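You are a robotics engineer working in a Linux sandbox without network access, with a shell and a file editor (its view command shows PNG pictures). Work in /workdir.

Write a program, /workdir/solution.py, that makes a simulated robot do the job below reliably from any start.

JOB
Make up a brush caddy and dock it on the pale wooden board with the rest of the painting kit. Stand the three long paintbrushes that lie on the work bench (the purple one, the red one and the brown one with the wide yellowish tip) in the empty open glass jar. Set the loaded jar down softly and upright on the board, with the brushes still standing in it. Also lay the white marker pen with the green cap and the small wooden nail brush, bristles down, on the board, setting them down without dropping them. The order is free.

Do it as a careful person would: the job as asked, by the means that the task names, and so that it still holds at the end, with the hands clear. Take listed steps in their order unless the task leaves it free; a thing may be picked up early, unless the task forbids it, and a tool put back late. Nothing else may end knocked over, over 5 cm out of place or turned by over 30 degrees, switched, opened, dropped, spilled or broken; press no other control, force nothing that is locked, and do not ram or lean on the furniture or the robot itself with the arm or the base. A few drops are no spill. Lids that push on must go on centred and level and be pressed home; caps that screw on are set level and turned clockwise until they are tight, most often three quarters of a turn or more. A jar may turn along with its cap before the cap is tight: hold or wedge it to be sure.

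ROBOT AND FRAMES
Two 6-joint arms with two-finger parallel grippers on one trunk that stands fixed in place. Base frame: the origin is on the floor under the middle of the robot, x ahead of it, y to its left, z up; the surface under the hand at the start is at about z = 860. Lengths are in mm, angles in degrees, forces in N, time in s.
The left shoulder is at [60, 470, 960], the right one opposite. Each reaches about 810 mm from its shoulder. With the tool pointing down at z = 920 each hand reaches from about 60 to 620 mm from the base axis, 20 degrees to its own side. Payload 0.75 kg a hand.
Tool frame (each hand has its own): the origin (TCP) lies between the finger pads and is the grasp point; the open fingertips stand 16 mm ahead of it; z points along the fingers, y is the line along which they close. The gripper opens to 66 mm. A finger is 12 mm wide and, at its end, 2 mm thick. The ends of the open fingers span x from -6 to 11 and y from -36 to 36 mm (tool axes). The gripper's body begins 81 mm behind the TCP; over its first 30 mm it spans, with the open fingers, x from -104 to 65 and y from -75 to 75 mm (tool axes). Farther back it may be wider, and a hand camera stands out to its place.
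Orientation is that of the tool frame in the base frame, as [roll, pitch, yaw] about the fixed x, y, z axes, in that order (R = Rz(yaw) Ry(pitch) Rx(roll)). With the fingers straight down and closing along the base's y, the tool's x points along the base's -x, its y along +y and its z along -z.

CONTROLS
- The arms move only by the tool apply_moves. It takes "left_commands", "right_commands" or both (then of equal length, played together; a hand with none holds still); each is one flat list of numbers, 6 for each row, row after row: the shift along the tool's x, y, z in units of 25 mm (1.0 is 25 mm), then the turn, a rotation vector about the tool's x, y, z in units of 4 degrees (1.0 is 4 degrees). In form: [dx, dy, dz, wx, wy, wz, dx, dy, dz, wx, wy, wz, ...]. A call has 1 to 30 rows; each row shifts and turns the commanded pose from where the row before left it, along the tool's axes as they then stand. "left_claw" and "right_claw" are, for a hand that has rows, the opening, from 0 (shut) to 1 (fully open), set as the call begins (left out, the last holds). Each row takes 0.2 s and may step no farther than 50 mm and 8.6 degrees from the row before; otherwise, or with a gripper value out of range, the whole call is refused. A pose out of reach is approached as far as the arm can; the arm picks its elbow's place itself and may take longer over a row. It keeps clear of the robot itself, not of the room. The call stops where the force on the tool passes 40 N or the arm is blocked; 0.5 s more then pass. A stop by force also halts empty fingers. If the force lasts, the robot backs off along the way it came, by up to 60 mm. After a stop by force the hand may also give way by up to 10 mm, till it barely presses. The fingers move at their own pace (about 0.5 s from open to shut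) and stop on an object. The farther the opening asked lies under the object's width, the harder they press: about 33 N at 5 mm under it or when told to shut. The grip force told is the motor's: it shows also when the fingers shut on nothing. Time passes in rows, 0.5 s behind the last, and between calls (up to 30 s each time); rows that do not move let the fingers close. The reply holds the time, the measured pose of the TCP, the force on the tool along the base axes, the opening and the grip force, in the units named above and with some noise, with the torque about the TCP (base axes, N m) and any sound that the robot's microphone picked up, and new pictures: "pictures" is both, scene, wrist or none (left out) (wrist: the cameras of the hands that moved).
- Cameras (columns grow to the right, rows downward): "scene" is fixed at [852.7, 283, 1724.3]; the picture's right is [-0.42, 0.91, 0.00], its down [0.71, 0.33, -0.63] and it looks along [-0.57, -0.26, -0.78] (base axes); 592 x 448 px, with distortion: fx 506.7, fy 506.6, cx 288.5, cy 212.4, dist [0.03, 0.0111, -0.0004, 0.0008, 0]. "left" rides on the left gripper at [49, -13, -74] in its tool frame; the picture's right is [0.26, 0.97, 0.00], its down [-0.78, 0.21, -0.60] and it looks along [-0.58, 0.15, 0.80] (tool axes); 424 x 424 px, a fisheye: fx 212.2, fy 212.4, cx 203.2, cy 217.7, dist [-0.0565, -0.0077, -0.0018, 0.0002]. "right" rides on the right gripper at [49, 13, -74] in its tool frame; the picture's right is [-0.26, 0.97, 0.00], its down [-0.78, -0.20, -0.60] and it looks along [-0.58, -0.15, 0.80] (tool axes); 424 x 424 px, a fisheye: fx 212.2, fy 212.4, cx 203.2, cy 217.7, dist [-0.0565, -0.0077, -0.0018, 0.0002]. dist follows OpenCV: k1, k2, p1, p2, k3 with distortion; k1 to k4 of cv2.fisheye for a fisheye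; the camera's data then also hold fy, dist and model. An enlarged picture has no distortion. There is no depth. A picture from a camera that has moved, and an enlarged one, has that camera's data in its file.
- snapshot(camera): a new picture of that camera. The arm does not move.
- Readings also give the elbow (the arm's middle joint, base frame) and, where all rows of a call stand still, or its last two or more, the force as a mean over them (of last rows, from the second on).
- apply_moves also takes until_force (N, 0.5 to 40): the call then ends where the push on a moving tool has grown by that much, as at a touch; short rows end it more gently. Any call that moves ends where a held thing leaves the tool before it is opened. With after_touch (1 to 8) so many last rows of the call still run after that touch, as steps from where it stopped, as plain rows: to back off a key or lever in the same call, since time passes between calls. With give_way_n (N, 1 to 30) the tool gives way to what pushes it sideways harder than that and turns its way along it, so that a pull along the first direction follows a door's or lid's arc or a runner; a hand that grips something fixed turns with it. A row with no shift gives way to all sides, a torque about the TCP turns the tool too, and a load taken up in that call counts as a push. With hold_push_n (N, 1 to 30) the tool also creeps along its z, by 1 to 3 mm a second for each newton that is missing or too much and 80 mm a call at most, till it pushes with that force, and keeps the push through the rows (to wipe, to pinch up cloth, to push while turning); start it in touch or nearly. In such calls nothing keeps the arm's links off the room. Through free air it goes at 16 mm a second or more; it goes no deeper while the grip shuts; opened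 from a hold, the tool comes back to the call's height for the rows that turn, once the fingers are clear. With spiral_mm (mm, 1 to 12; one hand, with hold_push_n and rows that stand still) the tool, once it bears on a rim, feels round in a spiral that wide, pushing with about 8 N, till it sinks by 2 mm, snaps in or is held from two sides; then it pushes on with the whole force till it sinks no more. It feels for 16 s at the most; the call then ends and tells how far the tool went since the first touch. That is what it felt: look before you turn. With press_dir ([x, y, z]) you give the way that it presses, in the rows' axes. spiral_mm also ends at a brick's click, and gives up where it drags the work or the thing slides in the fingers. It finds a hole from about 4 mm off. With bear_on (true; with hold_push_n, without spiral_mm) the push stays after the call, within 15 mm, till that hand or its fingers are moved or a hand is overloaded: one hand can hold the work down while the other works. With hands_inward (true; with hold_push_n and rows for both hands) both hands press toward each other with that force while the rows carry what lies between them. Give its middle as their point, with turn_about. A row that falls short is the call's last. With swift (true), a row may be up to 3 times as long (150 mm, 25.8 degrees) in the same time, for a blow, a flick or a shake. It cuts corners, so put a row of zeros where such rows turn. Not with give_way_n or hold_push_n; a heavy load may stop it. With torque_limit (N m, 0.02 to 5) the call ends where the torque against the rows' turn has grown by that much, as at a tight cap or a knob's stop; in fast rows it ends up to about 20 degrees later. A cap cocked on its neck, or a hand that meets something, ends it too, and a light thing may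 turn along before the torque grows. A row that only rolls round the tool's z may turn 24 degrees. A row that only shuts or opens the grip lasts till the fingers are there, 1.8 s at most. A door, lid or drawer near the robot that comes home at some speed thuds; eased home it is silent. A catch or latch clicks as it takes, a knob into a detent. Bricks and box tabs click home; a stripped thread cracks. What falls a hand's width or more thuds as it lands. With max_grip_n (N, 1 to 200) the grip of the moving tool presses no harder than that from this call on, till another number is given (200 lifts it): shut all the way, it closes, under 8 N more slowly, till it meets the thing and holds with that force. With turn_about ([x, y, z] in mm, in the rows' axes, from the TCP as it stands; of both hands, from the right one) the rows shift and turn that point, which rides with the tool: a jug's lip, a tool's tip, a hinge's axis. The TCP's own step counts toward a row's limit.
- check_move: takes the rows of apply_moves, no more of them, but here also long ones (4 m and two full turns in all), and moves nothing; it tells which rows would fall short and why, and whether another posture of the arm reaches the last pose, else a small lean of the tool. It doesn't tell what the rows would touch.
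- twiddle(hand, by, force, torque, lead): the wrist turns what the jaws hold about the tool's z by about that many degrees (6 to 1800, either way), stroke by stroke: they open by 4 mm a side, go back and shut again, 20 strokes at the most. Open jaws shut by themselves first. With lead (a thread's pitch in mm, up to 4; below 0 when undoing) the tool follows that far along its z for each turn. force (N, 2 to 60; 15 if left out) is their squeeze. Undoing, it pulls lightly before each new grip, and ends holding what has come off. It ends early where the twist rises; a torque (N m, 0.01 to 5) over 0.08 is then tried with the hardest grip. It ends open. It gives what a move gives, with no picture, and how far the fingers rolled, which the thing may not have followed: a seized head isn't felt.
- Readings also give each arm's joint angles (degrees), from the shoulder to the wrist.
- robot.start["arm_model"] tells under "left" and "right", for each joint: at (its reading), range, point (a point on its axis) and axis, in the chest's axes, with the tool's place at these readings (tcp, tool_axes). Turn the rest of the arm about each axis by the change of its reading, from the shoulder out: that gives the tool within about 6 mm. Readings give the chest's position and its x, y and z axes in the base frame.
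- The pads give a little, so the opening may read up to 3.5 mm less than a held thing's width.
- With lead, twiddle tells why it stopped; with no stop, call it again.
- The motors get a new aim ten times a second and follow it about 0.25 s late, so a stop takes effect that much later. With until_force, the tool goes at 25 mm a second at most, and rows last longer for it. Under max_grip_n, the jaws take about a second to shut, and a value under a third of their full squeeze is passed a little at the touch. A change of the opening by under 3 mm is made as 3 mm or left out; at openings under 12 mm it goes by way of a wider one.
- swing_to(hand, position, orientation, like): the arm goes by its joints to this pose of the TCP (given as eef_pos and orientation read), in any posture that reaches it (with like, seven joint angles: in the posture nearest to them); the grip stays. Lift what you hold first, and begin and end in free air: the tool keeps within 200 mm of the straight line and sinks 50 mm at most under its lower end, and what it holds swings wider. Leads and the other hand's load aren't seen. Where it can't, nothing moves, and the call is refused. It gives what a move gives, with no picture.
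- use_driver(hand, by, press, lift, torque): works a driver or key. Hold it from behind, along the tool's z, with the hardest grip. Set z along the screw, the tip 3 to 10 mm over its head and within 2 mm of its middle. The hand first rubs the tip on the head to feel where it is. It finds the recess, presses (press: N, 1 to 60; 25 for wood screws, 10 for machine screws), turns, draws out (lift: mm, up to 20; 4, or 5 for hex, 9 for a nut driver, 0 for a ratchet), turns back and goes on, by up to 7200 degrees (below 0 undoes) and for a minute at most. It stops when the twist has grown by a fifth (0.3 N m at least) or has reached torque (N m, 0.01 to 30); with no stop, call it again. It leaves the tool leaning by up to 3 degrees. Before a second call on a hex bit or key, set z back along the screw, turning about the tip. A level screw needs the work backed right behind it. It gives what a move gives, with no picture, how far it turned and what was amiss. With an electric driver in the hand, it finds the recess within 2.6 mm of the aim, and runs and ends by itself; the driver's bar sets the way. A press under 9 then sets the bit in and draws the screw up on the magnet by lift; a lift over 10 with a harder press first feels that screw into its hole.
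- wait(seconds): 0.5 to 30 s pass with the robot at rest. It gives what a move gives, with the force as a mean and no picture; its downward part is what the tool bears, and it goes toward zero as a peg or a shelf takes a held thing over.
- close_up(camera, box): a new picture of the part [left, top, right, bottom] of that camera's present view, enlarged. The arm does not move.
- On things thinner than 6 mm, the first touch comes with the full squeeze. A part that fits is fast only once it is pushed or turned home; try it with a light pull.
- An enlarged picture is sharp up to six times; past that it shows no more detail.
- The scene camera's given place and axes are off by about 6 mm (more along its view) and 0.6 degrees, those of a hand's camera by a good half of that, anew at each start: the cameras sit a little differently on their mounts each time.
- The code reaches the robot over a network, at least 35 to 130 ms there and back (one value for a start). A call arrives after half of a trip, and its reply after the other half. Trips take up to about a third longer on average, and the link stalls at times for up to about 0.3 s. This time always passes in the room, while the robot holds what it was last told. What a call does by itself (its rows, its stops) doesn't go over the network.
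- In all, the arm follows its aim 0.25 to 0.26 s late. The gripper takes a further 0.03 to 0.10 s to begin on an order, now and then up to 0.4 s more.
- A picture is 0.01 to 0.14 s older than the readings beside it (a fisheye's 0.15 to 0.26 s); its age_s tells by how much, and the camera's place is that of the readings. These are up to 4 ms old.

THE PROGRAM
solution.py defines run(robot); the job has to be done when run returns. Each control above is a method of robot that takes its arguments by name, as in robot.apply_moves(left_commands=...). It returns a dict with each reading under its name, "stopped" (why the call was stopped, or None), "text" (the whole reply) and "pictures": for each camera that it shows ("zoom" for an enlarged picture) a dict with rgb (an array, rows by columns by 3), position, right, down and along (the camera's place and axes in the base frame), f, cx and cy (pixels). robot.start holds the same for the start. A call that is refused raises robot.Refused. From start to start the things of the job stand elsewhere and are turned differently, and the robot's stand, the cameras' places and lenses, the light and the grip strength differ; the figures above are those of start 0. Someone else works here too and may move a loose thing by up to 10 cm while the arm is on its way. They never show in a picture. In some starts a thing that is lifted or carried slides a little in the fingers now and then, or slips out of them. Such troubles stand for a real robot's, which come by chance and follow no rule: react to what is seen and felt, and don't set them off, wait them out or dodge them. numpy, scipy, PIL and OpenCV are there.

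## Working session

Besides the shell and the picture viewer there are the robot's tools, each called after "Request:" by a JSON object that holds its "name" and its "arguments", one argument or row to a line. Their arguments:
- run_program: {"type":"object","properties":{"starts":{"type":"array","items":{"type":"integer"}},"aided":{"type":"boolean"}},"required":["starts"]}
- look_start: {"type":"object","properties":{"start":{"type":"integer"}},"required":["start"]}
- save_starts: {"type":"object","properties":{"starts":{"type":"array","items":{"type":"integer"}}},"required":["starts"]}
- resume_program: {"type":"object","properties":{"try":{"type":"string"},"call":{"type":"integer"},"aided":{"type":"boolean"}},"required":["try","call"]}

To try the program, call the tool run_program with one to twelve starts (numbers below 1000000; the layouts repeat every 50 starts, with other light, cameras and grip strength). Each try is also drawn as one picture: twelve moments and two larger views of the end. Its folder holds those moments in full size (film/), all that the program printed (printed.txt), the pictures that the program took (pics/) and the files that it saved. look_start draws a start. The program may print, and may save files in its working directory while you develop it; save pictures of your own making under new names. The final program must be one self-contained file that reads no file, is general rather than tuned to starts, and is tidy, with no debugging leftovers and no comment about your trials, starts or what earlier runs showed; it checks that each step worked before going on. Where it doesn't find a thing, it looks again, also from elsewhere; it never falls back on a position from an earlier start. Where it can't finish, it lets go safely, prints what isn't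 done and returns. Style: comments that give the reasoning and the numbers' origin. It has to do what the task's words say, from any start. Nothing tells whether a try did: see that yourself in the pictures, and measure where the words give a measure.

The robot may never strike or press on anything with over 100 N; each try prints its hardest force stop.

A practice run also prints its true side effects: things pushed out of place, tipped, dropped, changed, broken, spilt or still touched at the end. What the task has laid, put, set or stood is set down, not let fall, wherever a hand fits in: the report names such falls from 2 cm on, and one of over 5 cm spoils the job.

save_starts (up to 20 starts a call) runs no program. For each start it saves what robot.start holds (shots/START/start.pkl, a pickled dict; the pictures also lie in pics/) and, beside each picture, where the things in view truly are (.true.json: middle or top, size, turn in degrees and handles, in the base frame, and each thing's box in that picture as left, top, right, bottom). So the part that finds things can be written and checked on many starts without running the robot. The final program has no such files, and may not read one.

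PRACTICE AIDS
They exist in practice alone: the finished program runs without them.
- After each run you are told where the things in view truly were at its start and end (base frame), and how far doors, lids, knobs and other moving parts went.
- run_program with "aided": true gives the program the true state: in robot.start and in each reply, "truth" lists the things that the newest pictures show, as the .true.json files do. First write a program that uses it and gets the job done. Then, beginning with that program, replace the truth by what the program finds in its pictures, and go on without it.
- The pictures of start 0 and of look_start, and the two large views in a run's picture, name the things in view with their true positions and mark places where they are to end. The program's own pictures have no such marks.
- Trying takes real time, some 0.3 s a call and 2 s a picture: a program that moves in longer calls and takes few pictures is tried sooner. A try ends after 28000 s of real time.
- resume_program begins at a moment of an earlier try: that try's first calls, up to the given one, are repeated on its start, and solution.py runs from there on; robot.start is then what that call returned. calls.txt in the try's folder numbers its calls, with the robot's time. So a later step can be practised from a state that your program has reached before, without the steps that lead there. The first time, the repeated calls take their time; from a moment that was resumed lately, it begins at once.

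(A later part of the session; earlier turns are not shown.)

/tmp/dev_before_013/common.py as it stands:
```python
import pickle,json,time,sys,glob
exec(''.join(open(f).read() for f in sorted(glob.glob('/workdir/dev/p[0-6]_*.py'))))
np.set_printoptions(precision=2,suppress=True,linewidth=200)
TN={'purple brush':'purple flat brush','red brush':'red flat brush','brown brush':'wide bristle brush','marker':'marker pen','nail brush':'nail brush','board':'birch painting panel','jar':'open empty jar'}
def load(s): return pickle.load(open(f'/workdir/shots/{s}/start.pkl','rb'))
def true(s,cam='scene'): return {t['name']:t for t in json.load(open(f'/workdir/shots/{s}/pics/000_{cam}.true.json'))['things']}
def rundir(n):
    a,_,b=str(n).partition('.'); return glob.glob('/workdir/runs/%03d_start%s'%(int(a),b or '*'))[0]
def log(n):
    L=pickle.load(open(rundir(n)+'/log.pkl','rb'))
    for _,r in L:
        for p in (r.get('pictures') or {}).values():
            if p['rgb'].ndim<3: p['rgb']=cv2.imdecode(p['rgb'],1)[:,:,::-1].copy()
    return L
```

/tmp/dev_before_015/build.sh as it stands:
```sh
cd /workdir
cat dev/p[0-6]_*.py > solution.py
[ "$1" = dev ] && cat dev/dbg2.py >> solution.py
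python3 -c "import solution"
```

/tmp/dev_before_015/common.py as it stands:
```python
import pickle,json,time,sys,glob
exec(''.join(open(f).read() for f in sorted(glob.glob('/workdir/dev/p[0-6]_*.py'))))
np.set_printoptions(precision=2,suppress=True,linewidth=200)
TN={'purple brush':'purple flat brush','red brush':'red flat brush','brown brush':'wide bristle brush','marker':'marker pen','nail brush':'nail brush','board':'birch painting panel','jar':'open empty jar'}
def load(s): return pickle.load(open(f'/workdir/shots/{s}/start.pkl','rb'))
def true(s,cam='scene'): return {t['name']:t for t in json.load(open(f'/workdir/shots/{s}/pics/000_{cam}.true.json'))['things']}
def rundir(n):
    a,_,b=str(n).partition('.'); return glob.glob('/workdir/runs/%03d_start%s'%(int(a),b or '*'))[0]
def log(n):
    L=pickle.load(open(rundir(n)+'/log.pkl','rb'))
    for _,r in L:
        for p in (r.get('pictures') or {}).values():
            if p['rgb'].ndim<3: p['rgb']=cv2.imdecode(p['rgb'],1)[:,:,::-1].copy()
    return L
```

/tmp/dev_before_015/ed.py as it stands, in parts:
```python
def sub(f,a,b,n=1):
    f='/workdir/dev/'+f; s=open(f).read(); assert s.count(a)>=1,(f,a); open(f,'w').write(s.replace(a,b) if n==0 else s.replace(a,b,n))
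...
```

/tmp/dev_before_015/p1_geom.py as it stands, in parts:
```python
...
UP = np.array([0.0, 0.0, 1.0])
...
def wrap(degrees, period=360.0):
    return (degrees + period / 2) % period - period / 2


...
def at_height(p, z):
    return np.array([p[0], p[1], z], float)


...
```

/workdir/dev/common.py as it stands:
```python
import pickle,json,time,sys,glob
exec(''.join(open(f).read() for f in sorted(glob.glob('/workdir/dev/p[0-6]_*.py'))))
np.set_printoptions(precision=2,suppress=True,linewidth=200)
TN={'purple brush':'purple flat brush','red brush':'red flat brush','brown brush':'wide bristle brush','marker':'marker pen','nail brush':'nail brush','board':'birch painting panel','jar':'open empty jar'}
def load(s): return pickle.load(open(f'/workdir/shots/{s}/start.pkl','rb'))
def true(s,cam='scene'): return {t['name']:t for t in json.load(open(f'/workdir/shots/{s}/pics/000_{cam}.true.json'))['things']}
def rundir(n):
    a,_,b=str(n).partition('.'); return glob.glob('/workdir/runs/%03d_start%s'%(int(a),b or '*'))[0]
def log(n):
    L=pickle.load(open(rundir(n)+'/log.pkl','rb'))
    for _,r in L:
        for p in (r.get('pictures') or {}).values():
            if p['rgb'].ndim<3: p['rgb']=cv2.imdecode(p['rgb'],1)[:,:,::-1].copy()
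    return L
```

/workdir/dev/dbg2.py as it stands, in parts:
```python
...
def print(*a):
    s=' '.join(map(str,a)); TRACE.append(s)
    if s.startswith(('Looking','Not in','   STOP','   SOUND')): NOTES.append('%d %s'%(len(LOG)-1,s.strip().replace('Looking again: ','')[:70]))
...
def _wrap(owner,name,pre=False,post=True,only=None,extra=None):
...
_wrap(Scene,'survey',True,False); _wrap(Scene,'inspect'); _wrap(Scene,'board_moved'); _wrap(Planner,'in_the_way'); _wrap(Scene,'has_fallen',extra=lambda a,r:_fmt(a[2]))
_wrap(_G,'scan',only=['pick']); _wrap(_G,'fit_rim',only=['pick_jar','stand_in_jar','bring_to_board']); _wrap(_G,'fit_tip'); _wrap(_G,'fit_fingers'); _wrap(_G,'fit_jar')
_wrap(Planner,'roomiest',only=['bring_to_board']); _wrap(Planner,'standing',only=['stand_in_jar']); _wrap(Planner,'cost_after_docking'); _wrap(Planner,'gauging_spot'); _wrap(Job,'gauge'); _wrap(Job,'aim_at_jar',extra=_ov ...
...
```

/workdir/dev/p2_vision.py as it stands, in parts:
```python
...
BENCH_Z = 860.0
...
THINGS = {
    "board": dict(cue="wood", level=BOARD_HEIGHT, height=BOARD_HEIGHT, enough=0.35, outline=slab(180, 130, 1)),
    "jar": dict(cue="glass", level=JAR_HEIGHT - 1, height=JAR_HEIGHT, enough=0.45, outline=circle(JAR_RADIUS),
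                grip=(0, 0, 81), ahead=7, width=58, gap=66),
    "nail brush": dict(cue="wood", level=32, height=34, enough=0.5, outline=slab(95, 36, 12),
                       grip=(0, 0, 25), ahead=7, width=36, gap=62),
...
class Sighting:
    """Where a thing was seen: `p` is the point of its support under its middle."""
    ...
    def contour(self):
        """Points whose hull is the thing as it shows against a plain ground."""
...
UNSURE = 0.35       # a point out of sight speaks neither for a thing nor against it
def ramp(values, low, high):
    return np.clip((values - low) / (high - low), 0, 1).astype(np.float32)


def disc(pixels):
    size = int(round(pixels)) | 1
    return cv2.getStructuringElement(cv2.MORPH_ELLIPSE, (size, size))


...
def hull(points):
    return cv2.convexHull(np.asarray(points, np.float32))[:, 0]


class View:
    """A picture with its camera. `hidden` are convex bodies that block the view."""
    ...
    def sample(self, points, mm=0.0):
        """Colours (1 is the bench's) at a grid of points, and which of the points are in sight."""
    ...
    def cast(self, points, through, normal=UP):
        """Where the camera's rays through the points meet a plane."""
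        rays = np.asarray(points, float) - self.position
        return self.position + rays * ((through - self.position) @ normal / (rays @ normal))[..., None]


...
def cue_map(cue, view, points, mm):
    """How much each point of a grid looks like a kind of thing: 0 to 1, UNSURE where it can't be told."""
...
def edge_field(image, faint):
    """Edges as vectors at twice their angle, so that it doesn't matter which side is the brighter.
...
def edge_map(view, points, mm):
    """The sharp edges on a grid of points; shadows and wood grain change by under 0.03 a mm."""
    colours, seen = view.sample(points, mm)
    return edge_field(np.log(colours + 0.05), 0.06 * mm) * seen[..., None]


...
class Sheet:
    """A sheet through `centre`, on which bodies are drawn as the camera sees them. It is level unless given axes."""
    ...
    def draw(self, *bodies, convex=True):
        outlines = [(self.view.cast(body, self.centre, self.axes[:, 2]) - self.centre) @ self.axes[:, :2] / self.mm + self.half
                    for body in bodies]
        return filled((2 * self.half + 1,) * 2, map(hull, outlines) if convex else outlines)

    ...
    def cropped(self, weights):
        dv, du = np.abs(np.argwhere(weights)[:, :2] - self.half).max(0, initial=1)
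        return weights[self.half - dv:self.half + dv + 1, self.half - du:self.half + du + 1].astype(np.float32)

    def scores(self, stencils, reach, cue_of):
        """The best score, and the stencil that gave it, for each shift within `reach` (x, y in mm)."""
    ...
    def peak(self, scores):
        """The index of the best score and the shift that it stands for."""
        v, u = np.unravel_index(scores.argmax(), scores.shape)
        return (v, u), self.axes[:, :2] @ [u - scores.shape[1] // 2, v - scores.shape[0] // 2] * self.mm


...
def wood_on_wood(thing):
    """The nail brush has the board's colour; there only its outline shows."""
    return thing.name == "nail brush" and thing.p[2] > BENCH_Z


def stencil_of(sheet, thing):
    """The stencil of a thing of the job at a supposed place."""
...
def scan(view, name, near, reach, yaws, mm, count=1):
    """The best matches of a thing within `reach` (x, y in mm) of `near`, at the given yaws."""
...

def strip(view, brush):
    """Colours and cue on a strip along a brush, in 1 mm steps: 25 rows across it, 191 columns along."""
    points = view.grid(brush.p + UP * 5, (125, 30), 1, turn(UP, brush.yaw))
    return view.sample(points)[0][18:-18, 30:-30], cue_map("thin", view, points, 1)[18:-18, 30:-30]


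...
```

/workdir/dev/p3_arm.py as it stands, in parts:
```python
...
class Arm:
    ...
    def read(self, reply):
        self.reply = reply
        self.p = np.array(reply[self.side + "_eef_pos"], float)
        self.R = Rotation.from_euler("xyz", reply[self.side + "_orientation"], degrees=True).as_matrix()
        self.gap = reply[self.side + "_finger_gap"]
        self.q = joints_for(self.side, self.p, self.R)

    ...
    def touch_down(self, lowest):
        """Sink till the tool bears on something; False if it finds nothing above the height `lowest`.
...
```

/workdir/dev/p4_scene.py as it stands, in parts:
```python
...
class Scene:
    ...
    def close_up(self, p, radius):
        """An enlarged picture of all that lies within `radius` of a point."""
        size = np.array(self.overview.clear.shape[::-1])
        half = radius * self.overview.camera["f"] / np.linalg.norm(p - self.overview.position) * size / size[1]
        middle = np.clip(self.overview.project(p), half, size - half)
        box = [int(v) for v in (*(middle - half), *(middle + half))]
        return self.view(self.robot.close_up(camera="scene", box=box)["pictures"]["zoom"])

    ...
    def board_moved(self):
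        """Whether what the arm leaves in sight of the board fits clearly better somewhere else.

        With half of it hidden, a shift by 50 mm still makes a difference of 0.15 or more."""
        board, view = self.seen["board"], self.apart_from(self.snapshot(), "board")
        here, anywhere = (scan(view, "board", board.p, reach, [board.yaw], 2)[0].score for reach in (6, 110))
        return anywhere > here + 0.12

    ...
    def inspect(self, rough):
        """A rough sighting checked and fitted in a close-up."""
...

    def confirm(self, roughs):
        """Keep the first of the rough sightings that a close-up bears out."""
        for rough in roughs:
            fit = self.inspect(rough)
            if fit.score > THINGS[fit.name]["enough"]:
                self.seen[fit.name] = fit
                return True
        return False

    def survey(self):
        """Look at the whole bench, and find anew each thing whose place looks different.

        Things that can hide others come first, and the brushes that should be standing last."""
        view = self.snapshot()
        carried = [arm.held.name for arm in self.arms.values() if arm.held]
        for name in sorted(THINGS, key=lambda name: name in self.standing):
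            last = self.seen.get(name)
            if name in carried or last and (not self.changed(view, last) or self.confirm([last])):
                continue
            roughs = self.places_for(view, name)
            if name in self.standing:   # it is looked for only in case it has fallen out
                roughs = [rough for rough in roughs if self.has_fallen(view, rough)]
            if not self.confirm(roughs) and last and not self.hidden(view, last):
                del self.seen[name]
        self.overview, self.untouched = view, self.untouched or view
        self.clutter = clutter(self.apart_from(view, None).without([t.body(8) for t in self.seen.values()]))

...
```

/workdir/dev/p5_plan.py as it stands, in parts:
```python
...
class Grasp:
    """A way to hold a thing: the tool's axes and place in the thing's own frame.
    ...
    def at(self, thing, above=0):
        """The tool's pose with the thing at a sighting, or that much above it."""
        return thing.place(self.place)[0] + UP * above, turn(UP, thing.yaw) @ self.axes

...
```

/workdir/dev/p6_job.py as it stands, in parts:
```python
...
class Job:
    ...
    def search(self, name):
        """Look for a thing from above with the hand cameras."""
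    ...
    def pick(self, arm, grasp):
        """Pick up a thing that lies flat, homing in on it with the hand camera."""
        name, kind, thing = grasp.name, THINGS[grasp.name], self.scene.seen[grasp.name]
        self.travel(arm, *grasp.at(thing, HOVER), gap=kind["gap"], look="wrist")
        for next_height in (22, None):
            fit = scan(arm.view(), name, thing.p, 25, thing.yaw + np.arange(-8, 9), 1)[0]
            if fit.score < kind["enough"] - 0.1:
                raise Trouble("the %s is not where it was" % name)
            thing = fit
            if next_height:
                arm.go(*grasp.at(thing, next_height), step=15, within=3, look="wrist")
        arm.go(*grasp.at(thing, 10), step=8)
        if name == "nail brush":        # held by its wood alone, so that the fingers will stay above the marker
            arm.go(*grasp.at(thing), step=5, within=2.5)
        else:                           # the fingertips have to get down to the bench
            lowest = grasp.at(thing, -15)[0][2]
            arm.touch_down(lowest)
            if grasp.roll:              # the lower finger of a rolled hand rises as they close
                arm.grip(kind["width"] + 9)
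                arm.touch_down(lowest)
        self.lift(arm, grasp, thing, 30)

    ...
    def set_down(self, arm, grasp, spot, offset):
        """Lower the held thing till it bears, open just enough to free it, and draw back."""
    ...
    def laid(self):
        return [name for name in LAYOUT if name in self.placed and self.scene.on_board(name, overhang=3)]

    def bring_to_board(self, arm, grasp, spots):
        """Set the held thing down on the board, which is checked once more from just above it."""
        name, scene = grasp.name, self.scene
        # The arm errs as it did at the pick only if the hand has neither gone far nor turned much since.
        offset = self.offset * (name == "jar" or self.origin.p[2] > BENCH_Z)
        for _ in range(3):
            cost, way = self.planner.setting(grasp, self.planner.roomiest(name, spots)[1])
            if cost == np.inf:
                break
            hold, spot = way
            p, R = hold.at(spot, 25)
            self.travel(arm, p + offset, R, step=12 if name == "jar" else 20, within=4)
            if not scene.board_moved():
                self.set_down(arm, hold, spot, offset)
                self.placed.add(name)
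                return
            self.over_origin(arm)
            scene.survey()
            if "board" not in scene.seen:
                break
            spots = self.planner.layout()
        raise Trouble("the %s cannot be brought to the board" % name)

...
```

View /workdir/view/a.png

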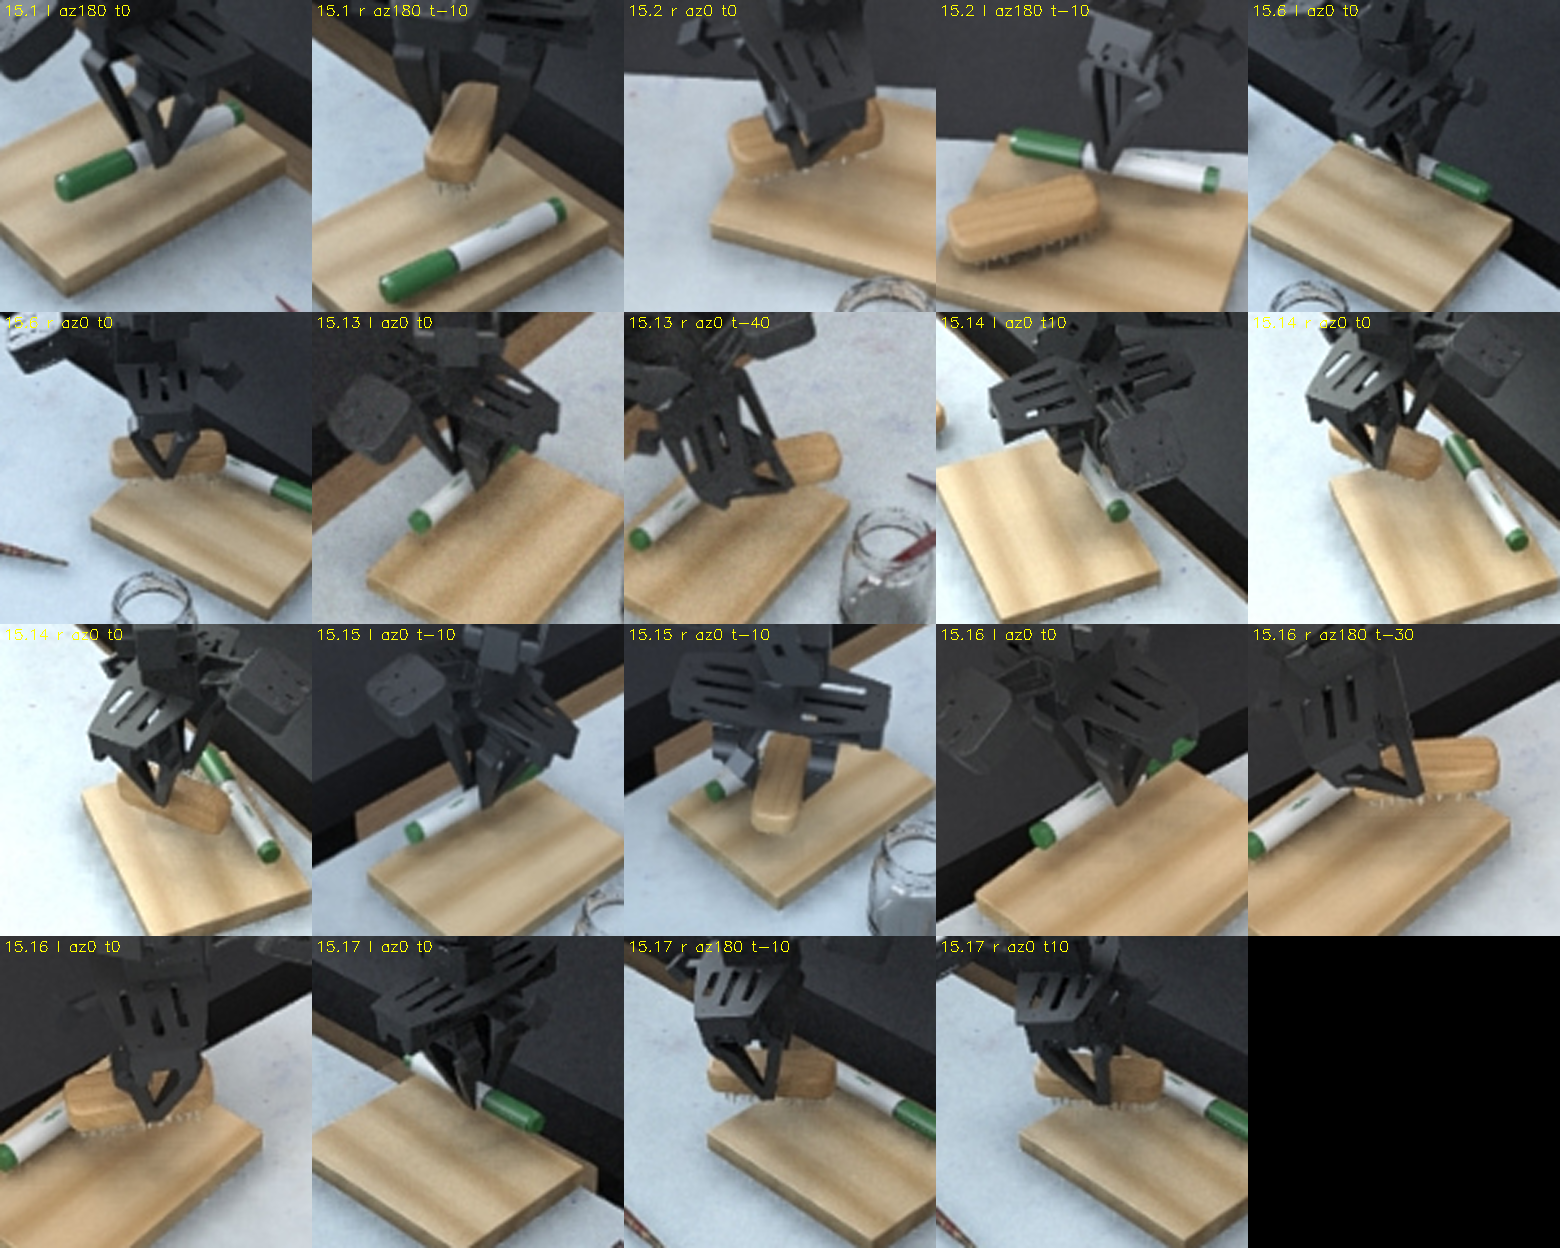

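```bash
cd /workdir && cat > /tmp/x2.py <<'E'
exec(open('/workdir/dev/common.py').read())
import re,os
def cases(run):
    L=log(run); txt=open(rundir(run)+'/trace.txt').read()
    for m in re.finditer(r'^ +(\d+) board_moved.*\n\d+ set_down +<(\w+) ([a-z ]+) az(\S+) t(\S+) r(\S+)> <[a-z ]+ \[(.*?)\] y(\S+)',txt,re.M):
        i=int(m.group(1)); name=m.group(3); side=m.group(2)
        g=Grasp(side,name,int(m.group(4)),int(m.group(5)),int(m.group(6))); spot=Sighting(name,np.array(m.group(7).split(),float),float(m.group(8)))
        k=max(k for k in range(i+1) if side+'_eef_pos' in L[k][1]); r=L[k][1]
        p=np.array(r[side+'_eef_pos']); R=Rotation.from_euler('xyz',r[side+'_orientation'],degrees=True).as_matrix()
        p0,R0=g.at(spot); believed=p+R@R0.T@(spot.p-p0)
        t={t['name']:t for t in L[i][1]['truth']}.get(TN[name])
        yield L,i,g,spot,believed,t,txt
if __name__=='__main__':
  for run in sys.argv[1:]:
    for L,i,g,spot,b,t,_ in cases(run):
        if t: print(run,g.side[0],g.name,g.tilt,'true-believed',np.array(t['centre'])-UP*THINGS[g.name]['height']/2-b,'yaw %.0f'%wrap(t['yaw']-spot.yaw,180),'tilt',t['tilt'])
E
python3 /tmp/x2.py 15.1 15.2 15.6 15.13 15.14 15.15 15.16 15.17 | sort -k3,3
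```

```text
15.1 r jar -55 true-believed [-0.62  6.07  7.01] yaw -55 tilt 1
15.13 l jar -45 true-believed [ 0.08  0.28 -1.47] yaw -38 tilt 3
15.13 l jar -45 true-believed [ 2.47  0.44 -0.98] yaw -39 tilt 2
15.14 l jar -45 true-believed [-6.1   3.44 -8.96] yaw -40 tilt 2
15.14 l jar -45 true-believed [-8.2   3.72 -8.18] yaw -41 tilt 1
15.15 l jar -55 true-believed [12.1   9.9   0.19] yaw 36 tilt 0
15.15 l jar -55 true-believed [13.86  9.87  0.44] yaw 43 tilt 0
15.16 l jar -45 true-believed [ 1.5   1.52 13.46] yaw -18 tilt 0
15.16 r jar -45 true-believed [0.51 5.66 4.18] yaw -15 tilt 1
15.17 l jar -45 true-believed [-2.73  3.26 -5.85] yaw 89 tilt 1
15.17 l jar -45 true-believed [-2.95  2.71 -5.57] yaw -87 tilt 1
15.2 l jar -45 true-believed [6.05 1.97 1.61] yaw -4 tilt 1
15.2 l jar -45 true-believed [9.28 0.47 0.55] yaw -9 tilt 1
15.6 l jar -55 true-believed [ 5.24 16.65 -7.36] yaw 69 tilt 1
15.1 l marker 0 true-believed [-2.1  -8.15 -0.6 ] yaw -3 tilt 3
15.13 l marker 0 true-believed [ 1.25  8.88 -0.19] yaw -2 tilt 1
15.14 l marker 10 true-believed [-4.8  -5.27  0.09] yaw 1 tilt 2
15.15 l marker -10 true-believed [ 3.37  5.92 -2.51] yaw -2 tilt 5
15.16 l marker 0 true-believed [ 4.31 13.33 -0.9 ] yaw -3 tilt 5
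15.17 l marker 0 true-believed [-1.28 -0.84  0.72] yaw 0 tilt 2
15.2 l marker -10 true-believed [ 6.75  4.47 -4.23] yaw 1 tilt 13
15.6 l marker 0 true-believed [ 0.4  13.29  1.31] yaw 0 tilt 11
15.1 r nail brush -10 true-believed [ 0.14 -3.27  0.5 ] yaw -2 tilt 1
15.13 r nail brush -40 true-believed [ 2.46 -7.31  8.16] yaw -4 tilt 11
15.14 r nail brush 0 true-believed [  3.25 -10.05   2.2 ] yaw 0 tilt 3
15.14 r nail brush 0 true-believed [-1.38 -1.5   2.6 ] yaw 1 tilt 90
15.15 r nail brush -10 true-believed [-2.51  2.38  0.8 ] yaw 1 tilt 1
15.16 l nail brush 0 true-believed [-0.12 -3.58  0.3 ] yaw -2 tilt 6
15.16 r nail brush -30 true-believed [1.15 9.91 0.66] yaw -5 tilt 0
15.17 r nail brush -10 true-believed [ 3.16 -6.56  1.39] yaw -2 tilt 3
15.17 r nail brush 10 true-believed [ 3.66 -6.58  0.9 ] yaw -3 tilt 0
15.2 r nail brush 0 true-believed [-0.95  5.5  -0.7 ] yaw -2 tilt 2
15.6 r nail brush 0 true-believed [-5.51  7.18  1.8 ] yaw 2 tilt 2
```

```bash
cd /workdir && cat > /tmp/x3.py <<'E'
exec(open('/tmp/x2.py').read().split("if __name__")[0])
def load_map(view, before, points, mm):
    colours, seen = view.sample(points)
    then,_=before.sample(points)
    colours=cv2.GaussianBlur(colours,(0,0),0.8); then=cv2.GaussianBlur(then,(0,0),0.8)
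    dark=lambda c:(c.max(-1)<0.6)&(np.ptp(c,axis=-1)<0.12)
    hand=dark(colours)&~dark(then)
    near=cv2.dilate(hand.astype(np.uint8),disc(7/mm))>0
    e,e0=edge_map(view,points,mm),edge_map(before,points,mm)
    old=cv2.dilate(np.linalg.norm(e0,axis=-1),disc(3/mm))
    e=e*(~near*(1-old))[...,None]
    ch=np.log((colours+0.05)/(then+0.05))
    like=np.maximum(ramp(np.abs(ch).max(-1),0.22,0.45),ramp(np.ptp(ch,axis=-1),0.06,0.2))
    like=np.where(dark(colours)|near,UNSURE,like)
    return np.dstack([like,e]).astype(np.float32)
def fit_load(view,before,thing,reach,mm=1.0,dbg=None):
    sheet=Sheet(view,thing.p+UP*THINGS[thing.name]['level'],120,mm)
    yaws=thing.yaw+np.arange(-6,7,2); st=[]
    for yaw in yaws:
        body=sheet.draw(Sighting(thing.name,thing.p,yaw).contour())
        band=cv2.dilate(body,disc(13/mm))&~body; inner=body&~cv2.erode(body,disc(17/mm))
        f=edge_field(body,0.25)
        st.append(sheet.cropped(np.dstack([inner/inner.sum()-band/band.sum(),2*f/np.linalg.norm(f,axis=-1).sum()])))
    def cue(points):
        m=load_map(view,before,points,mm)
        if dbg is not None: dbg.append((view.sample(points)[0],m,sheet))
        return m
    sc,which=sheet.scores(st,reach,cue); at,shift=sheet.peak(sc)
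    return Sighting(thing.name,thing.p+shift,yaws[which[at]],sc[at]),sc
if __name__=='__main__':
  ims=[]
  for run in sys.argv[1:]:
    for L,i,g,spot,b,t,txt in cases(run):
        if not t or g.name=='jar': continue
        k=max(k for k in range(i) if L[k][0]=='survey' and 'scene' in L[k][1].get('pictures',{}))
        view,before=View(L[i][1]['pictures']['scene']),View(L[k][1]['pictures']['scene'])
        tb={t['name']:t for t in L[k][1]['truth']}[TN['board']]
        fb=scan(before,'board',at_height(tb['centre'],BENCH_Z),30,[tb['yaw']],1)[0]; bias=at_height(fb.p-tb['centre'],0)
        dbg=[]; fit,sc=fit_load(view,before,Sighting(g.name,b+bias,spot.yaw),24,dbg=dbg)
        print(run,g.side[0],g.name,g.tilt,'raw',(np.array(t['centre'])-b)[:2],'fit',(np.array(t['centre'])+bias-fit.p)[:2],'yaw %.0f'%wrap(t['yaw']-fit.yaw,180),'tilt',t['tilt'],'s %.2f'%fit.score)
        c,m,sheet=dbg[0]; im=np.hstack([np.clip(c[...,::-1]*200,0,255),np.dstack([m[...,0]*200]*2+[np.linalg.norm(m[...,1:],axis=-1)*255])]).astype(np.uint8)
        h=(view.cast(fit.contour(),sheet.centre)-sheet.centre)[:,:2]+np.array(c.shape[1::-1])//2
        im=np.ascontiguousarray(im); cv2.polylines(im,[hull(h).astype(np.int32)],True,(0,255,0),1)
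        im=np.pad(im,((0,230),(0,460),(0,0)))[:200,:400].copy(); cv2.putText(im,run,(3,15),0,0.5,(0,255,255),1); ims.append(im)
  while len(ims)%4: ims.append(ims[0]*0)
  cv2.imwrite('/workdir/view/a.png',np.vstack([np.hstack(ims[i:i+4]) for i in range(0,len(ims),4)]))
E
python3 /tmp/x3.py 15.1 15.2 15.6 15.13 15.14 15.15 15.16 15.17 | sort -k3,3
```

```text
15.1 l marker 0 raw [-2.1  -8.15] fit [-1.1  -3.15] yaw 1 tilt 3 s 0.88
15.13 l marker 0 raw [1.25 8.88] fit [-18.75  32.88] yaw 4 tilt 1 s 0.52
15.14 l marker 10 raw [-4.8  -5.27] fit [ -6.8  -27.27] yaw 7 tilt 2 s 0.39
15.15 l marker -10 raw [3.37 5.92] fit [-20.63  28.92] yaw 2 tilt 5 s 0.62
15.16 l marker 0 raw [ 4.31 13.33] fit [-1.69  1.33] yaw -1 tilt 5 s 0.62
15.17 l marker 0 raw [-1.28 -0.84] fit [-0.28  2.16] yaw 0 tilt 2 s 0.69
15.2 l marker -10 raw [6.75 4.47] fit [-5.25  0.47] yaw -1 tilt 13 s 0.85
15.6 l marker 0 raw [ 0.4  13.29] fit [-0.6   2.29] yaw 0 tilt 11 s 0.50
15.1 r nail brush -10 raw [ 0.14 -3.27] fit [-3.86  2.73] yaw -6 tilt 1 s 1.15
15.13 r nail brush -40 raw [ 2.46 -7.31] fit [-0.54 -4.31] yaw -8 tilt 11 s 0.96
15.14 r nail brush 0 raw [  3.25 -10.05] fit [-1.75  5.95] yaw 0 tilt 3 s 0.79
15.14 r nail brush 0 raw [-1.38 -1.5 ] fit [-17.38 -11.5 ] yaw -5 tilt 90 s 0.42
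15.15 r nail brush -10 raw [-2.51  2.38] fit [-3.51 -0.62] yaw 1 tilt 1 s 0.40
15.16 l nail brush 0 raw [-0.12 -3.58] fit [-6.12  5.42] yaw 2 tilt 6 s 0.38
15.16 r nail brush -30 raw [1.15 9.91] fit [-0.85 -0.09] yaw 1 tilt 0 s 0.85
15.17 r nail brush -10 raw [ 3.16 -6.56] fit [-1.84  0.44] yaw 0 tilt 3 s 0.98
15.17 r nail brush 10 raw [ 3.66 -6.58] fit [1.66 0.42] yaw -1 tilt 0 s 0.63
15.2 r nail brush 0 raw [-0.95  5.5 ] fit [-0.95 -0.5 ] yaw 0 tilt 2 s 0.86
15.6 r nail brush 0 raw [-5.51  7.18] fit [-1.51  2.18] yaw 0 tilt 2 s 1.11
```

View /workdir/view/a.png

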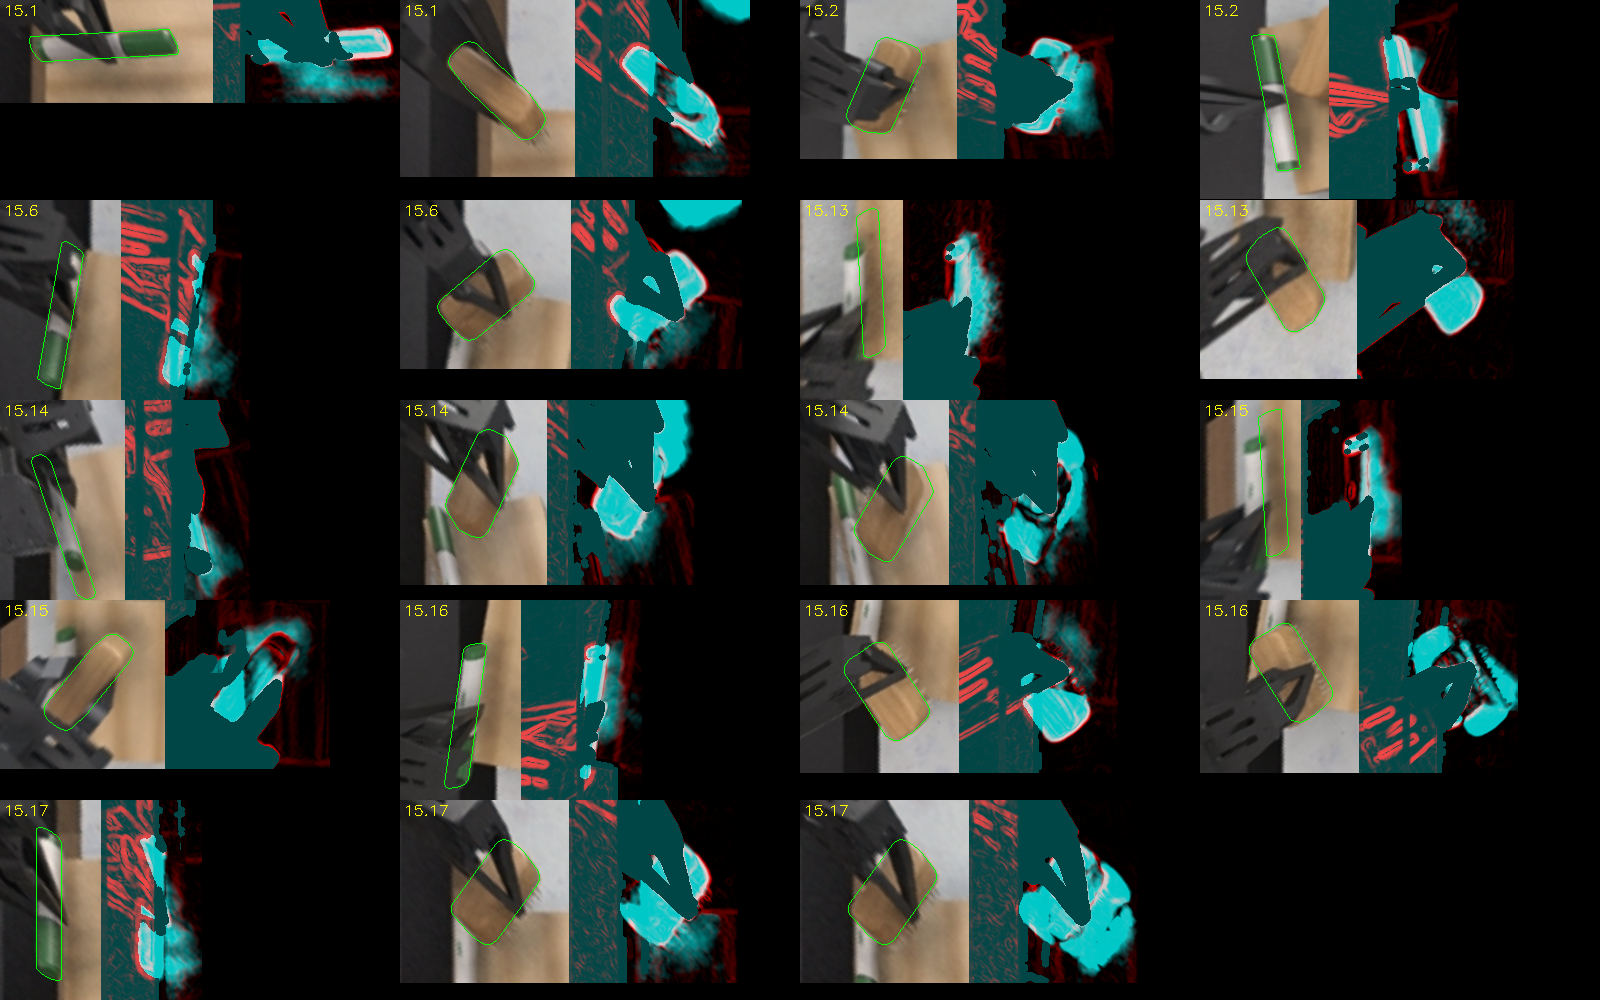

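```bash
cd /workdir && cat > /tmp/x3.py <<'E'
exec(open('/tmp/x2.py').read().split("if __name__")[0])
def fit_load(view,before,thing,reach,mm=1.0,dbg=None):
    kind=THINGS[thing.name]
    sheet=Sheet(view,thing.p+UP*kind['level'],120,mm)
    yaws=thing.yaw+np.arange(-4,5,2); st=[]
    for yaw in yaws:
        s=Sighting(thing.name,thing.p,yaw); body=sheet.draw(s.contour())
        f=edge_field(body,0.25); f=f/np.linalg.norm(f,axis=-1).sum()
        if thing.name=='marker':
            w=stencil_of(sheet,s); w=np.pad(w,[((a-b)//2,)*2 for a,b in zip(body.shape,w.shape)])
            st.append(sheet.cropped(np.dstack([w,0.7*f])))
        else:
            st.append(sheet.cropped(np.dstack([0.5*body/body.sum(),1.5*f])))
    def cue(points):
        colours=cv2.GaussianBlur(view.sample(points)[0],(0,0),0.8); then=cv2.GaussianBlur(before.sample(points)[0],(0,0),0.8)
        dark=lambda c:(c.max(-1)<0.6)&(np.ptp(c,axis=-1)<0.12)
        like=cue_map(kind['cue'],view,points,mm)
        like=np.where(dark(colours),np.maximum(like,UNSURE if thing.name!='marker' else 0.1),like)
        e,e0=edge_map(view,points,mm),edge_map(before,points,mm)
        old=cv2.dilate(np.linalg.norm(e0,axis=-1),disc(3/mm))
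        hand=dark(colours)&~dark(then)
        near=cv2.dilate(hand.astype(np.uint8),disc(7/mm))>0
        bright=cv2.dilate((~dark(colours)).astype(np.uint8),disc(5/mm))>0
        m=np.dstack([like,e*((1-old)*~near*bright)[...,None]]).astype(np.float32)
        if dbg is not None: dbg.append((view.sample(points)[0],m,sheet))
        return m
    sc,which=sheet.scores(st,reach,cue); at,shift=sheet.peak(sc)
    return Sighting(thing.name,thing.p+shift,yaws[which[at]],sc[at]),sc
def show(ims,run,view,fit,dbg):
        c,m,sheet=dbg[0]; im=np.hstack([np.clip(c[...,::-1]*200,0,255),np.dstack([m[...,0]*200]*2+[np.linalg.norm(m[...,1:],axis=-1)*255])]).astype(np.uint8)
        h=(view.cast(fit.contour(),sheet.centre)-sheet.centre)[:,:2]+np.array(c.shape[1::-1])//2
        im=np.ascontiguousarray(im); cv2.polylines(im,[hull(h).astype(np.int32)],True,(0,255,0),1)
        im=np.pad(im,((0,230),(0,460),(0,0)))[:190,:360].copy(); cv2.putText(im,run,(3,15),0,0.5,(0,255,255),1); ims.append(im)
if __name__=='__main__':
  ims=[]
  for run in sys.argv[1:]:
    for L,i,g,spot,b,t,txt in cases(run):
        if not t or g.name=='jar': continue
        k=max(k for k in range(i) if L[k][0]=='survey' and 'scene' in L[k][1].get('pictures',{}))
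        view,before=View(L[i][1]['pictures']['scene']),View(L[k][1]['pictures']['scene'])
        tb={t['name']:t for t in L[k][1]['truth']}[TN['board']]
        fb=scan(before,'board',at_height(tb['centre'],BENCH_Z),30,[tb['yaw']],1)[0]; bias=at_height(fb.p-tb['centre'],0)
        dbg=[]; fit,sc=fit_load(view,before,Sighting(g.name,b+bias,spot.yaw),24,dbg=dbg)
        print(run,g.side[0],g.name,g.tilt,'raw',(np.array(t['centre'])-b)[:2],'fit',(np.array(t['centre'])+bias-fit.p)[:2],'yaw %.0f'%wrap(t['yaw']-fit.yaw,180),'tilt',t['tilt'],'s %.2f'%fit.score)
        show(ims,run,view,fit,dbg)
  while len(ims)%4: ims.append(ims[0]*0)
  cv2.imwrite('/workdir/view/a.png',np.vstack([np.hstack(ims[i:i+4]) for i in range(0,len(ims),4)]))
E
python3 /tmp/x3.py 15.1 15.2 15.6 15.13 15.14 15.15 15.16 15.17 | sort -k3,3
```

```text
15.1 l marker 0 raw [-2.1  -8.15] fit [-0.1  -3.15] yaw 1 tilt 3 s 0.73
15.13 l marker 0 raw [1.25 8.88] fit [-1.75  1.88] yaw 2 tilt 1 s 0.54
15.14 l marker 10 raw [-4.8  -5.27] fit [-5.8   1.73] yaw -3 tilt 2 s 0.38
15.15 l marker -10 raw [3.37 5.92] fit [-3.63  3.92] yaw 2 tilt 5 s 0.67
15.16 l marker 0 raw [ 4.31 13.33] fit [-3.69  2.33] yaw 1 tilt 5 s 0.69
15.17 l marker 0 raw [-1.28 -0.84] fit [-3.28  7.16] yaw -2 tilt 2 s 0.32
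15.2 l marker -10 raw [6.75 4.47] fit [-4.25 -0.53] yaw -3 tilt 13 s 0.79
15.6 l marker 0 raw [ 0.4  13.29] fit [-2.6   3.29] yaw 0 tilt 11 s 0.34
15.1 r nail brush -10 raw [ 0.14 -3.27] fit [-3.86  2.73] yaw -6 tilt 1 s 0.95
15.13 r nail brush -40 raw [ 2.46 -7.31] fit [-0.54 -3.31] yaw -8 tilt 11 s 0.77
15.14 r nail brush 0 raw [  3.25 -10.05] fit [-0.75  6.95] yaw 2 tilt 3 s 0.73
15.14 r nail brush 0 raw [-1.38 -1.5 ] fit [-12.38 -10.5 ] yaw 5 tilt 90 s 0.59
15.15 r nail brush -10 raw [-2.51  2.38] fit [-4.51  0.38] yaw 1 tilt 1 s 0.69
15.16 l nail brush 0 raw [-0.12 -3.58] fit [-0.12  1.42] yaw -4 tilt 6 s 0.54
15.16 r nail brush -30 raw [1.15 9.91] fit [-0.85 -0.09] yaw -1 tilt 0 s 0.74
15.17 r nail brush -10 raw [ 3.16 -6.56] fit [-1.84  1.44] yaw 2 tilt 3 s 0.74
15.17 r nail brush 10 raw [ 3.66 -6.58] fit [0.66 0.42] yaw -1 tilt 0 s 0.59
15.2 r nail brush 0 raw [-0.95  5.5 ] fit [-1.95 -0.5 ] yaw -4 tilt 2 s 0.69
15.6 r nail brush 0 raw [-5.51  7.18] fit [-1.51  2.18] yaw 0 tilt 2 s 0.78
```

```bash
cd /workdir && cat > /tmp/x4.py <<'E'
import re,sys,glob,numpy as np
np.set_printoptions(precision=0,suppress=True)
for d in sorted(sum((glob.glob('/workdir/runs/%s_start*'%a) for a in sys.argv[1:]),[])):
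    txt=open(d+'/trace.txt').read()
    b=re.search(r'inspect -> <board .*?err \[(.*?)\]',txt); bias=np.array(b.group(1).split(),float)
    out=[]
    for m in re.finditer(r'^(\d+) set_down +<(\w+) ([a-z ]+) az\S+ t(\S+) r\S+> <[a-z ]+ \[(.*?)\].*?> \[(.*?)\]\n(?:.*\n)*? +\d+ touch_down.*?\(\[(.*?)\], (\S+), (\S+),',txt,re.M):
        spot=np.array(m.group(5).split(),float); t=np.array(m.group(7).split(','),float)
        out.append('%s %s'%(m.group(3)[:3],(t-spot)[:2]+bias))
    print(d[-11:],'bias',bias,*out)
E
python3 /tmp/x4.py 015; grep -n "in_the_way -> [a-zA-Z]" runs/015_*/trace.txt | grep -v None
```

```text
/015_start1 bias [2. 2.] mar [ 1. -6.] nai [3. 3.] jar [-2.  1.]
015_start13 bias [-2.  8.] mar [-0. 17.] nai [2. 4.] jar [3. 4.] jar [6. 6.]
015_start14 bias [-3. -4.] mar [ -6. -11.] nai [  1. -14.] nai [-5. 36.] jar [-4. -2.] jar [-2. -2.]
015_start15 bias [-4.  2.] mar [1. 7.] nai [-5.  6.] bro [-4. -0.] jar [ 2. -0.] jar [ 4. -5.]
015_start16 bias [-4. -1.] mar [ 1. 12.] nai [-2. 11.] nai [ -4. -18.] jar [-21.  10.] jar [ 0. -0.]
015_start17 bias [-4. -6.] mar [ -5. -10.] nai [ 1. -9.] nai [-2.  2.] jar [-4. -6.] jar [-1. -3.]
/015_start2 bias [-3. -4.] nai [-5.  2.] mar [3. 0.] jar [ 1. -4.] jar [ 3. -1.]
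/015_start6 bias [ -2. -13.] mar [0. 0.] nai [-7. -6.] jar [ 2. -6.]
runs/015_start16/trace.txt:186:  236 in_the_way -> jar 
```

```bash
cd /workdir && for s in 13 14 15 17 2; do echo "== $s"; grep -E "^[0-9]+ (pick|pick_jar|set_down)|cost_after|Looking|inspect -> <(jar|board)" runs/015_start$s/trace.txt | grep -v set_down | cut -c1-100; done
```

```text
== 13
  12 inspect -> <board [418.5  42.5 860. ] y93 s0.93 err [-2.5  8.5] -1> 
  13 inspect -> <jar [549.9  65.3 860. ] y0 s0.55 err [-2.1  6.3] 0> 
19 pick   <left marker az0 t0 r0>
  40 inspect -> <board [412.5  43.5 860. ] y94 s0.83 err [-3.5  8.5] 0> 
42 pick   <left red brush az180 t15 r0>
  73 cost_after_docking -> 84.00 
74 pick   <right nail brush az0 t-40 r0>
  94 cost_after_docking -> 0.00 
95 pick_jar   <left jar az170 t-45 r0>
119 pick   <right brown brush az180 t15 r0>
147 pick   <left purple brush az180 t-10 r-20>
181 pick_jar   <left jar az170 t-45 r0>
== 14
  12 inspect -> <board [321. -39. 860.] y77 s0.79 err [-3. -4.] 0> 
  13 inspect -> <jar [528.9  92.9 860. ] y0 s0.71 err [-2.1 -4.1] 0> 
19 pick   <left marker az0 t10 r0>
41 pick   <right nail brush az0 t0 r0>
61 pick   <right nail brush az0 t0 r0>
95 pick   <left purple brush az180 t15 r0>
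  121 inspect -> <jar [528.9  92.9 860. ] y0 s0.68 err [-2.1 -4.1] 0> 
137 pick   <left red brush az180 t15 r0>
  162 inspect -> <jar [528.9  93.6 860. ] y0 s0.68 err [-2.1 -3.4] 0> 
  165 cost_after_docking -> 0.00 
166 pick_jar   <left jar az180 t-45 r0>
  188 inspect -> <jar [348.2  -1.  878. ] y0 s0.65 err [-1.8 -4. ] 0> 
193 pick   <right brown brush az180 t15 r0>
222 pick_jar   <left jar az180 t-45 r0>
== 15
  12 inspect -> <board [392.5 -20.  860. ] y91 s0.86 err [-3.5  2. ] -1> 
  13 inspect -> <jar [539.6 -43.  860. ] y0 s0.75 err [-2.4 -1. ] 0> 
19 pick   <left marker az0 t-10 r0>
40 pick   <right nail brush az0 t-10 r0>
61 pick   <right brown brush az180 t15 r0>
Looking again: the tip of the brown brush does not stay over the jar
101 pick   <left red brush az180 t-5 r0>
  130 cost_after_docking -> 1.47 
131 pick_jar   <left jar az160 t-55 r0>
  158 inspect -> <jar [416.5  26.  878. ] y0 s0.68 err [-2.5 -0. ] 0> 
159 pick   <left purple brush az180 t20 r0>
198 pick   <right brown brush az180 t15 r0>
  232 inspect -> <jar [417.2  26.  878. ] y0 s0.64 err [-1.8 -0. ] 0> 
233 pick_jar   <left jar az170 t-55 r0>
Looking again: the fingers did not get the jar (opening 64 mm)
252 pick_jar   <left jar az170 t-55 r0>
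== 17
  12 inspect -> <board [347.5  11.5 860. ] y90 s0.73 err [-4.5 -6.5] 0> 
  13 inspect -> <jar [563.1 140.6 860. ] y0 s0.68 err [-1.9 -5.4] 0> 
19 pick   <left marker az0 t0 r0>
39 pick   <right nail brush az180 t-10 r0>
61 pick   <right nail brush az0 t10 r0>
82 pick   <left purple brush az180 t15 r0>
  110 inspect -> <jar [563.8 141.3 860. ] y0 s0.70 err [-1.2 -4.7] 0> 
111 pick   <left red brush az180 t15 r0>
138 pick_jar   <left jar az180 t-45 r0>
  159 inspect -> <jar [369.5  55.6 878. ] y0 s0.69 err [-0.5 -5.4] 0> 
160 pick   <right brown brush az180 t20 r0>
190 pick_jar   <left jar az190 t-45 r0>
  210 inspect -> <jar [373.   58.4 878. ] y0 s0.70 err [ 0.  -5.6] 0> 
== 2
  12 inspect -> <board [280. -53. 860.] y77 s0.86 err [-3. -4.] 1> 
  13 inspect -> <jar [429.8 -35.  860. ] y0 s0.76 err [-0.2 -2. ] 0> 
19 pick   <right nail brush az0 t0 r0>
38 pick   <left red brush az180 t15 r0>
66 pick   <left purple brush az180 t10 r0>
  93 cost_after_docking -> 30.69 
94 pick   <left marker az180 t-10 r15>
  114 cost_after_docking -> 0.03 
115 pick_jar   <left jar az170 t-45 r0>
  138 inspect -> <jar [314.8 -15.  878. ] y0 s0.74 err [-1.2 -3. ] 0> 
139 pick   <right brown brush az180 t15 r0>
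170 pick_jar   <left jar az170 t-45 r0>
```

```bash
cd /workdir && cp -r dev /tmp/dev_before_016 && cat > /tmp/e1.py <<'E'
exec(open('/workdir/dev/ed.py').read())
sub('p2_vision.py','''def strip(view, brush):''','''def fit_load(view, before, thing, reach):
    """A held marker or nail brush fitted at its supposed height, though the hand hides half of it."""
    kind = THINGS[thing.name]
    sheet = Sheet(view, thing.p + UP * kind["level"], 120, 1.0)
    stencils = []
    for swing in (-3, 0, 3):
        turned = Sighting(thing.name, thing.p, thing.yaw + swing)
        body = sheet.draw(turned.contour())
        edges = edge_field(body, 0.25)
        edges /= np.linalg.norm(edges, axis=-1).sum()
        if thing.name == "marker":
            colour = stencil_of(sheet, turned)
            colour = np.pad(colour, [((a - b) // 2,) * 2 for a, b in zip(body.shape, colour.shape)])
            stencils.append(sheet.cropped(np.dstack([colour, 0.7 * edges])))
        else:
            stencils.append(sheet.cropped(np.dstack([0.5 * body / body.sum(), 1.5 * edges])))

    def cues(points):
        now, then = (cv2.GaussianBlur(v.sample(points)[0], (0, 0), 0.8) for v in (view, before))
        dark, dark_then = ((c.max(-1) < 0.6) & (np.ptp(c, axis=-1) < 0.12) for c in (now, then))
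        hand = cv2.dilate((dark & ~dark_then).astype(np.uint8), disc(7))
        bright = cv2.dilate((~dark).astype(np.uint8), disc(5))
        old = cv2.dilate(np.linalg.norm(edge_map(before, points, 1), axis=-1), disc(3))
        likeness = np.maximum(cue_map(kind["cue"], view, points, 1), dark * (0.1 if thing.name == "marker" else UNSURE))
        return np.dstack([likeness, edge_map(view, points, 1) * ((1 - old) * (1 - hand) * bright)[..., None]]).astype(np.float32)

    scores, _ = sheet.scores(stencils, reach, cues)
    at, shift = sheet.peak(scores)
    return Sighting(thing.name, thing.p + shift, thing.yaw, scores[at])


def strip(view, brush):''')
sub('p6_job.py','''        # The arm errs as it did at the pick only if the hand has neither gone far nor turned much since.
        offset = self.offset * (name == "jar" or self.origin.p[2] > BENCH_Z)
''','''        # The jar goes neither far nor round, so the arm errs at the board as it did at the pick.
        offset = self.offset * (name == "jar")
''')
sub('p6_job.py','''                self.set_down(arm, hold, spot, offset)
                self.placed.add(name)''','''                self.set_down(arm, hold, spot, offset if name == "jar" else self.load_offset(arm, hold, spot))
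                self.placed.add(name)''')
sub('p6_job.py','''    def bring_to_board(self''','''    def load_offset(self, arm, grasp, spot):
        """The correction for the thing that is held over a spot: it may be 20 mm from where the readings put it."""
        p, R = grasp.at(spot)
        believed = Sighting(grasp.name, arm.p + arm.R @ R.T @ (spot.p - p), spot.yaw)
        fit = fit_load(self.scene.close_up(believed.p + UP * 15, 95), self.scene.overview, believed, 24)
        return (believed.p - fit.p) * (fit.score > 0.3)

    def bring_to_board(self''')
sub('p6_job.py','overhang=3)]','overhang=8)]')
sub('p6_job.py','''        for next_height in (22, None):
            fit = scan(arm.view(), name, thing.p, 25, thing.yaw + np.arange(-8, 9), 1)[0]
''','''        # The arm errs by up to 25 mm. Faint outlines have false matches, which a true one farther off must outdo.
        for reach, next_height in ((60 if wood_on_wood(thing) else 25, 22), (10, None)):
            fit = scan(arm.view(), name, thing.p, reach, thing.yaw + np.arange(-8, 9), 1)[0]
''')
sub('p4_scene.py','''    def confirm(self, roughs):
        """Keep the first of the rough sightings that a close-up bears out."""
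        for rough in roughs:
            fit = self.inspect(rough)
            if fit.score > THINGS[fit.name]["enough"]:''','''    def confirm(self, roughs, allowance=0.0):
        """Keep the first of the rough sightings that a close-up bears out."""
        for rough in roughs:
            fit = self.inspect(rough)
            if fit.score > THINGS[fit.name]["enough"] - allowance:''')
sub('p4_scene.py','self.confirm([last]))','self.confirm([last], 0.08))')
sub('dbg2.py',"_wrap(_G,'fit_jar')","_wrap(_G,'fit_jar'); _wrap(_G,'fit_load'); _wrap(Job,'load_offset')")
E
python3 /tmp/e1.py && sh dev/build.sh dev && grep -h "scan ->" runs/01[45]_*/trace.txt | python3 -c "
import sys,re,numpy as np
L=[(int(m.group(1)),m.group(2),np.array(m.group(3).split(),float),float(m.group(4))) for m in (re.search(r'(\d+) scan -> <([a-z ]+) \[(.*?)\] y\S+ s(\S+)',l) for l in sys.stdin)]
d=[(round(float(np.abs(a[2]-b[2]).max())),a[1][:3],a[3],b[3]) for a,b in zip(L,L[1:]) if b[0]==a[0]+1 or b[0]==a[0]+2]
print(len(d),sorted(d)[-10:])"
```

```text
90 [(8, 'pur', 0.82, 0.77), (8, 'pur', 0.85, 0.77), (8, 'red', 0.82, 0.73), (10, 'pur', 0.82, 0.75), (12, 'bro', 0.51, 0.63), (13, 'red', 0.79, 0.66), (15, 'nai', 0.71, 0.6), (25, 'bro', 0.73, 0.7), (25, 'mar', 0.67, 0.16), (25, 'nai', 0.47, 0.49)]
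```

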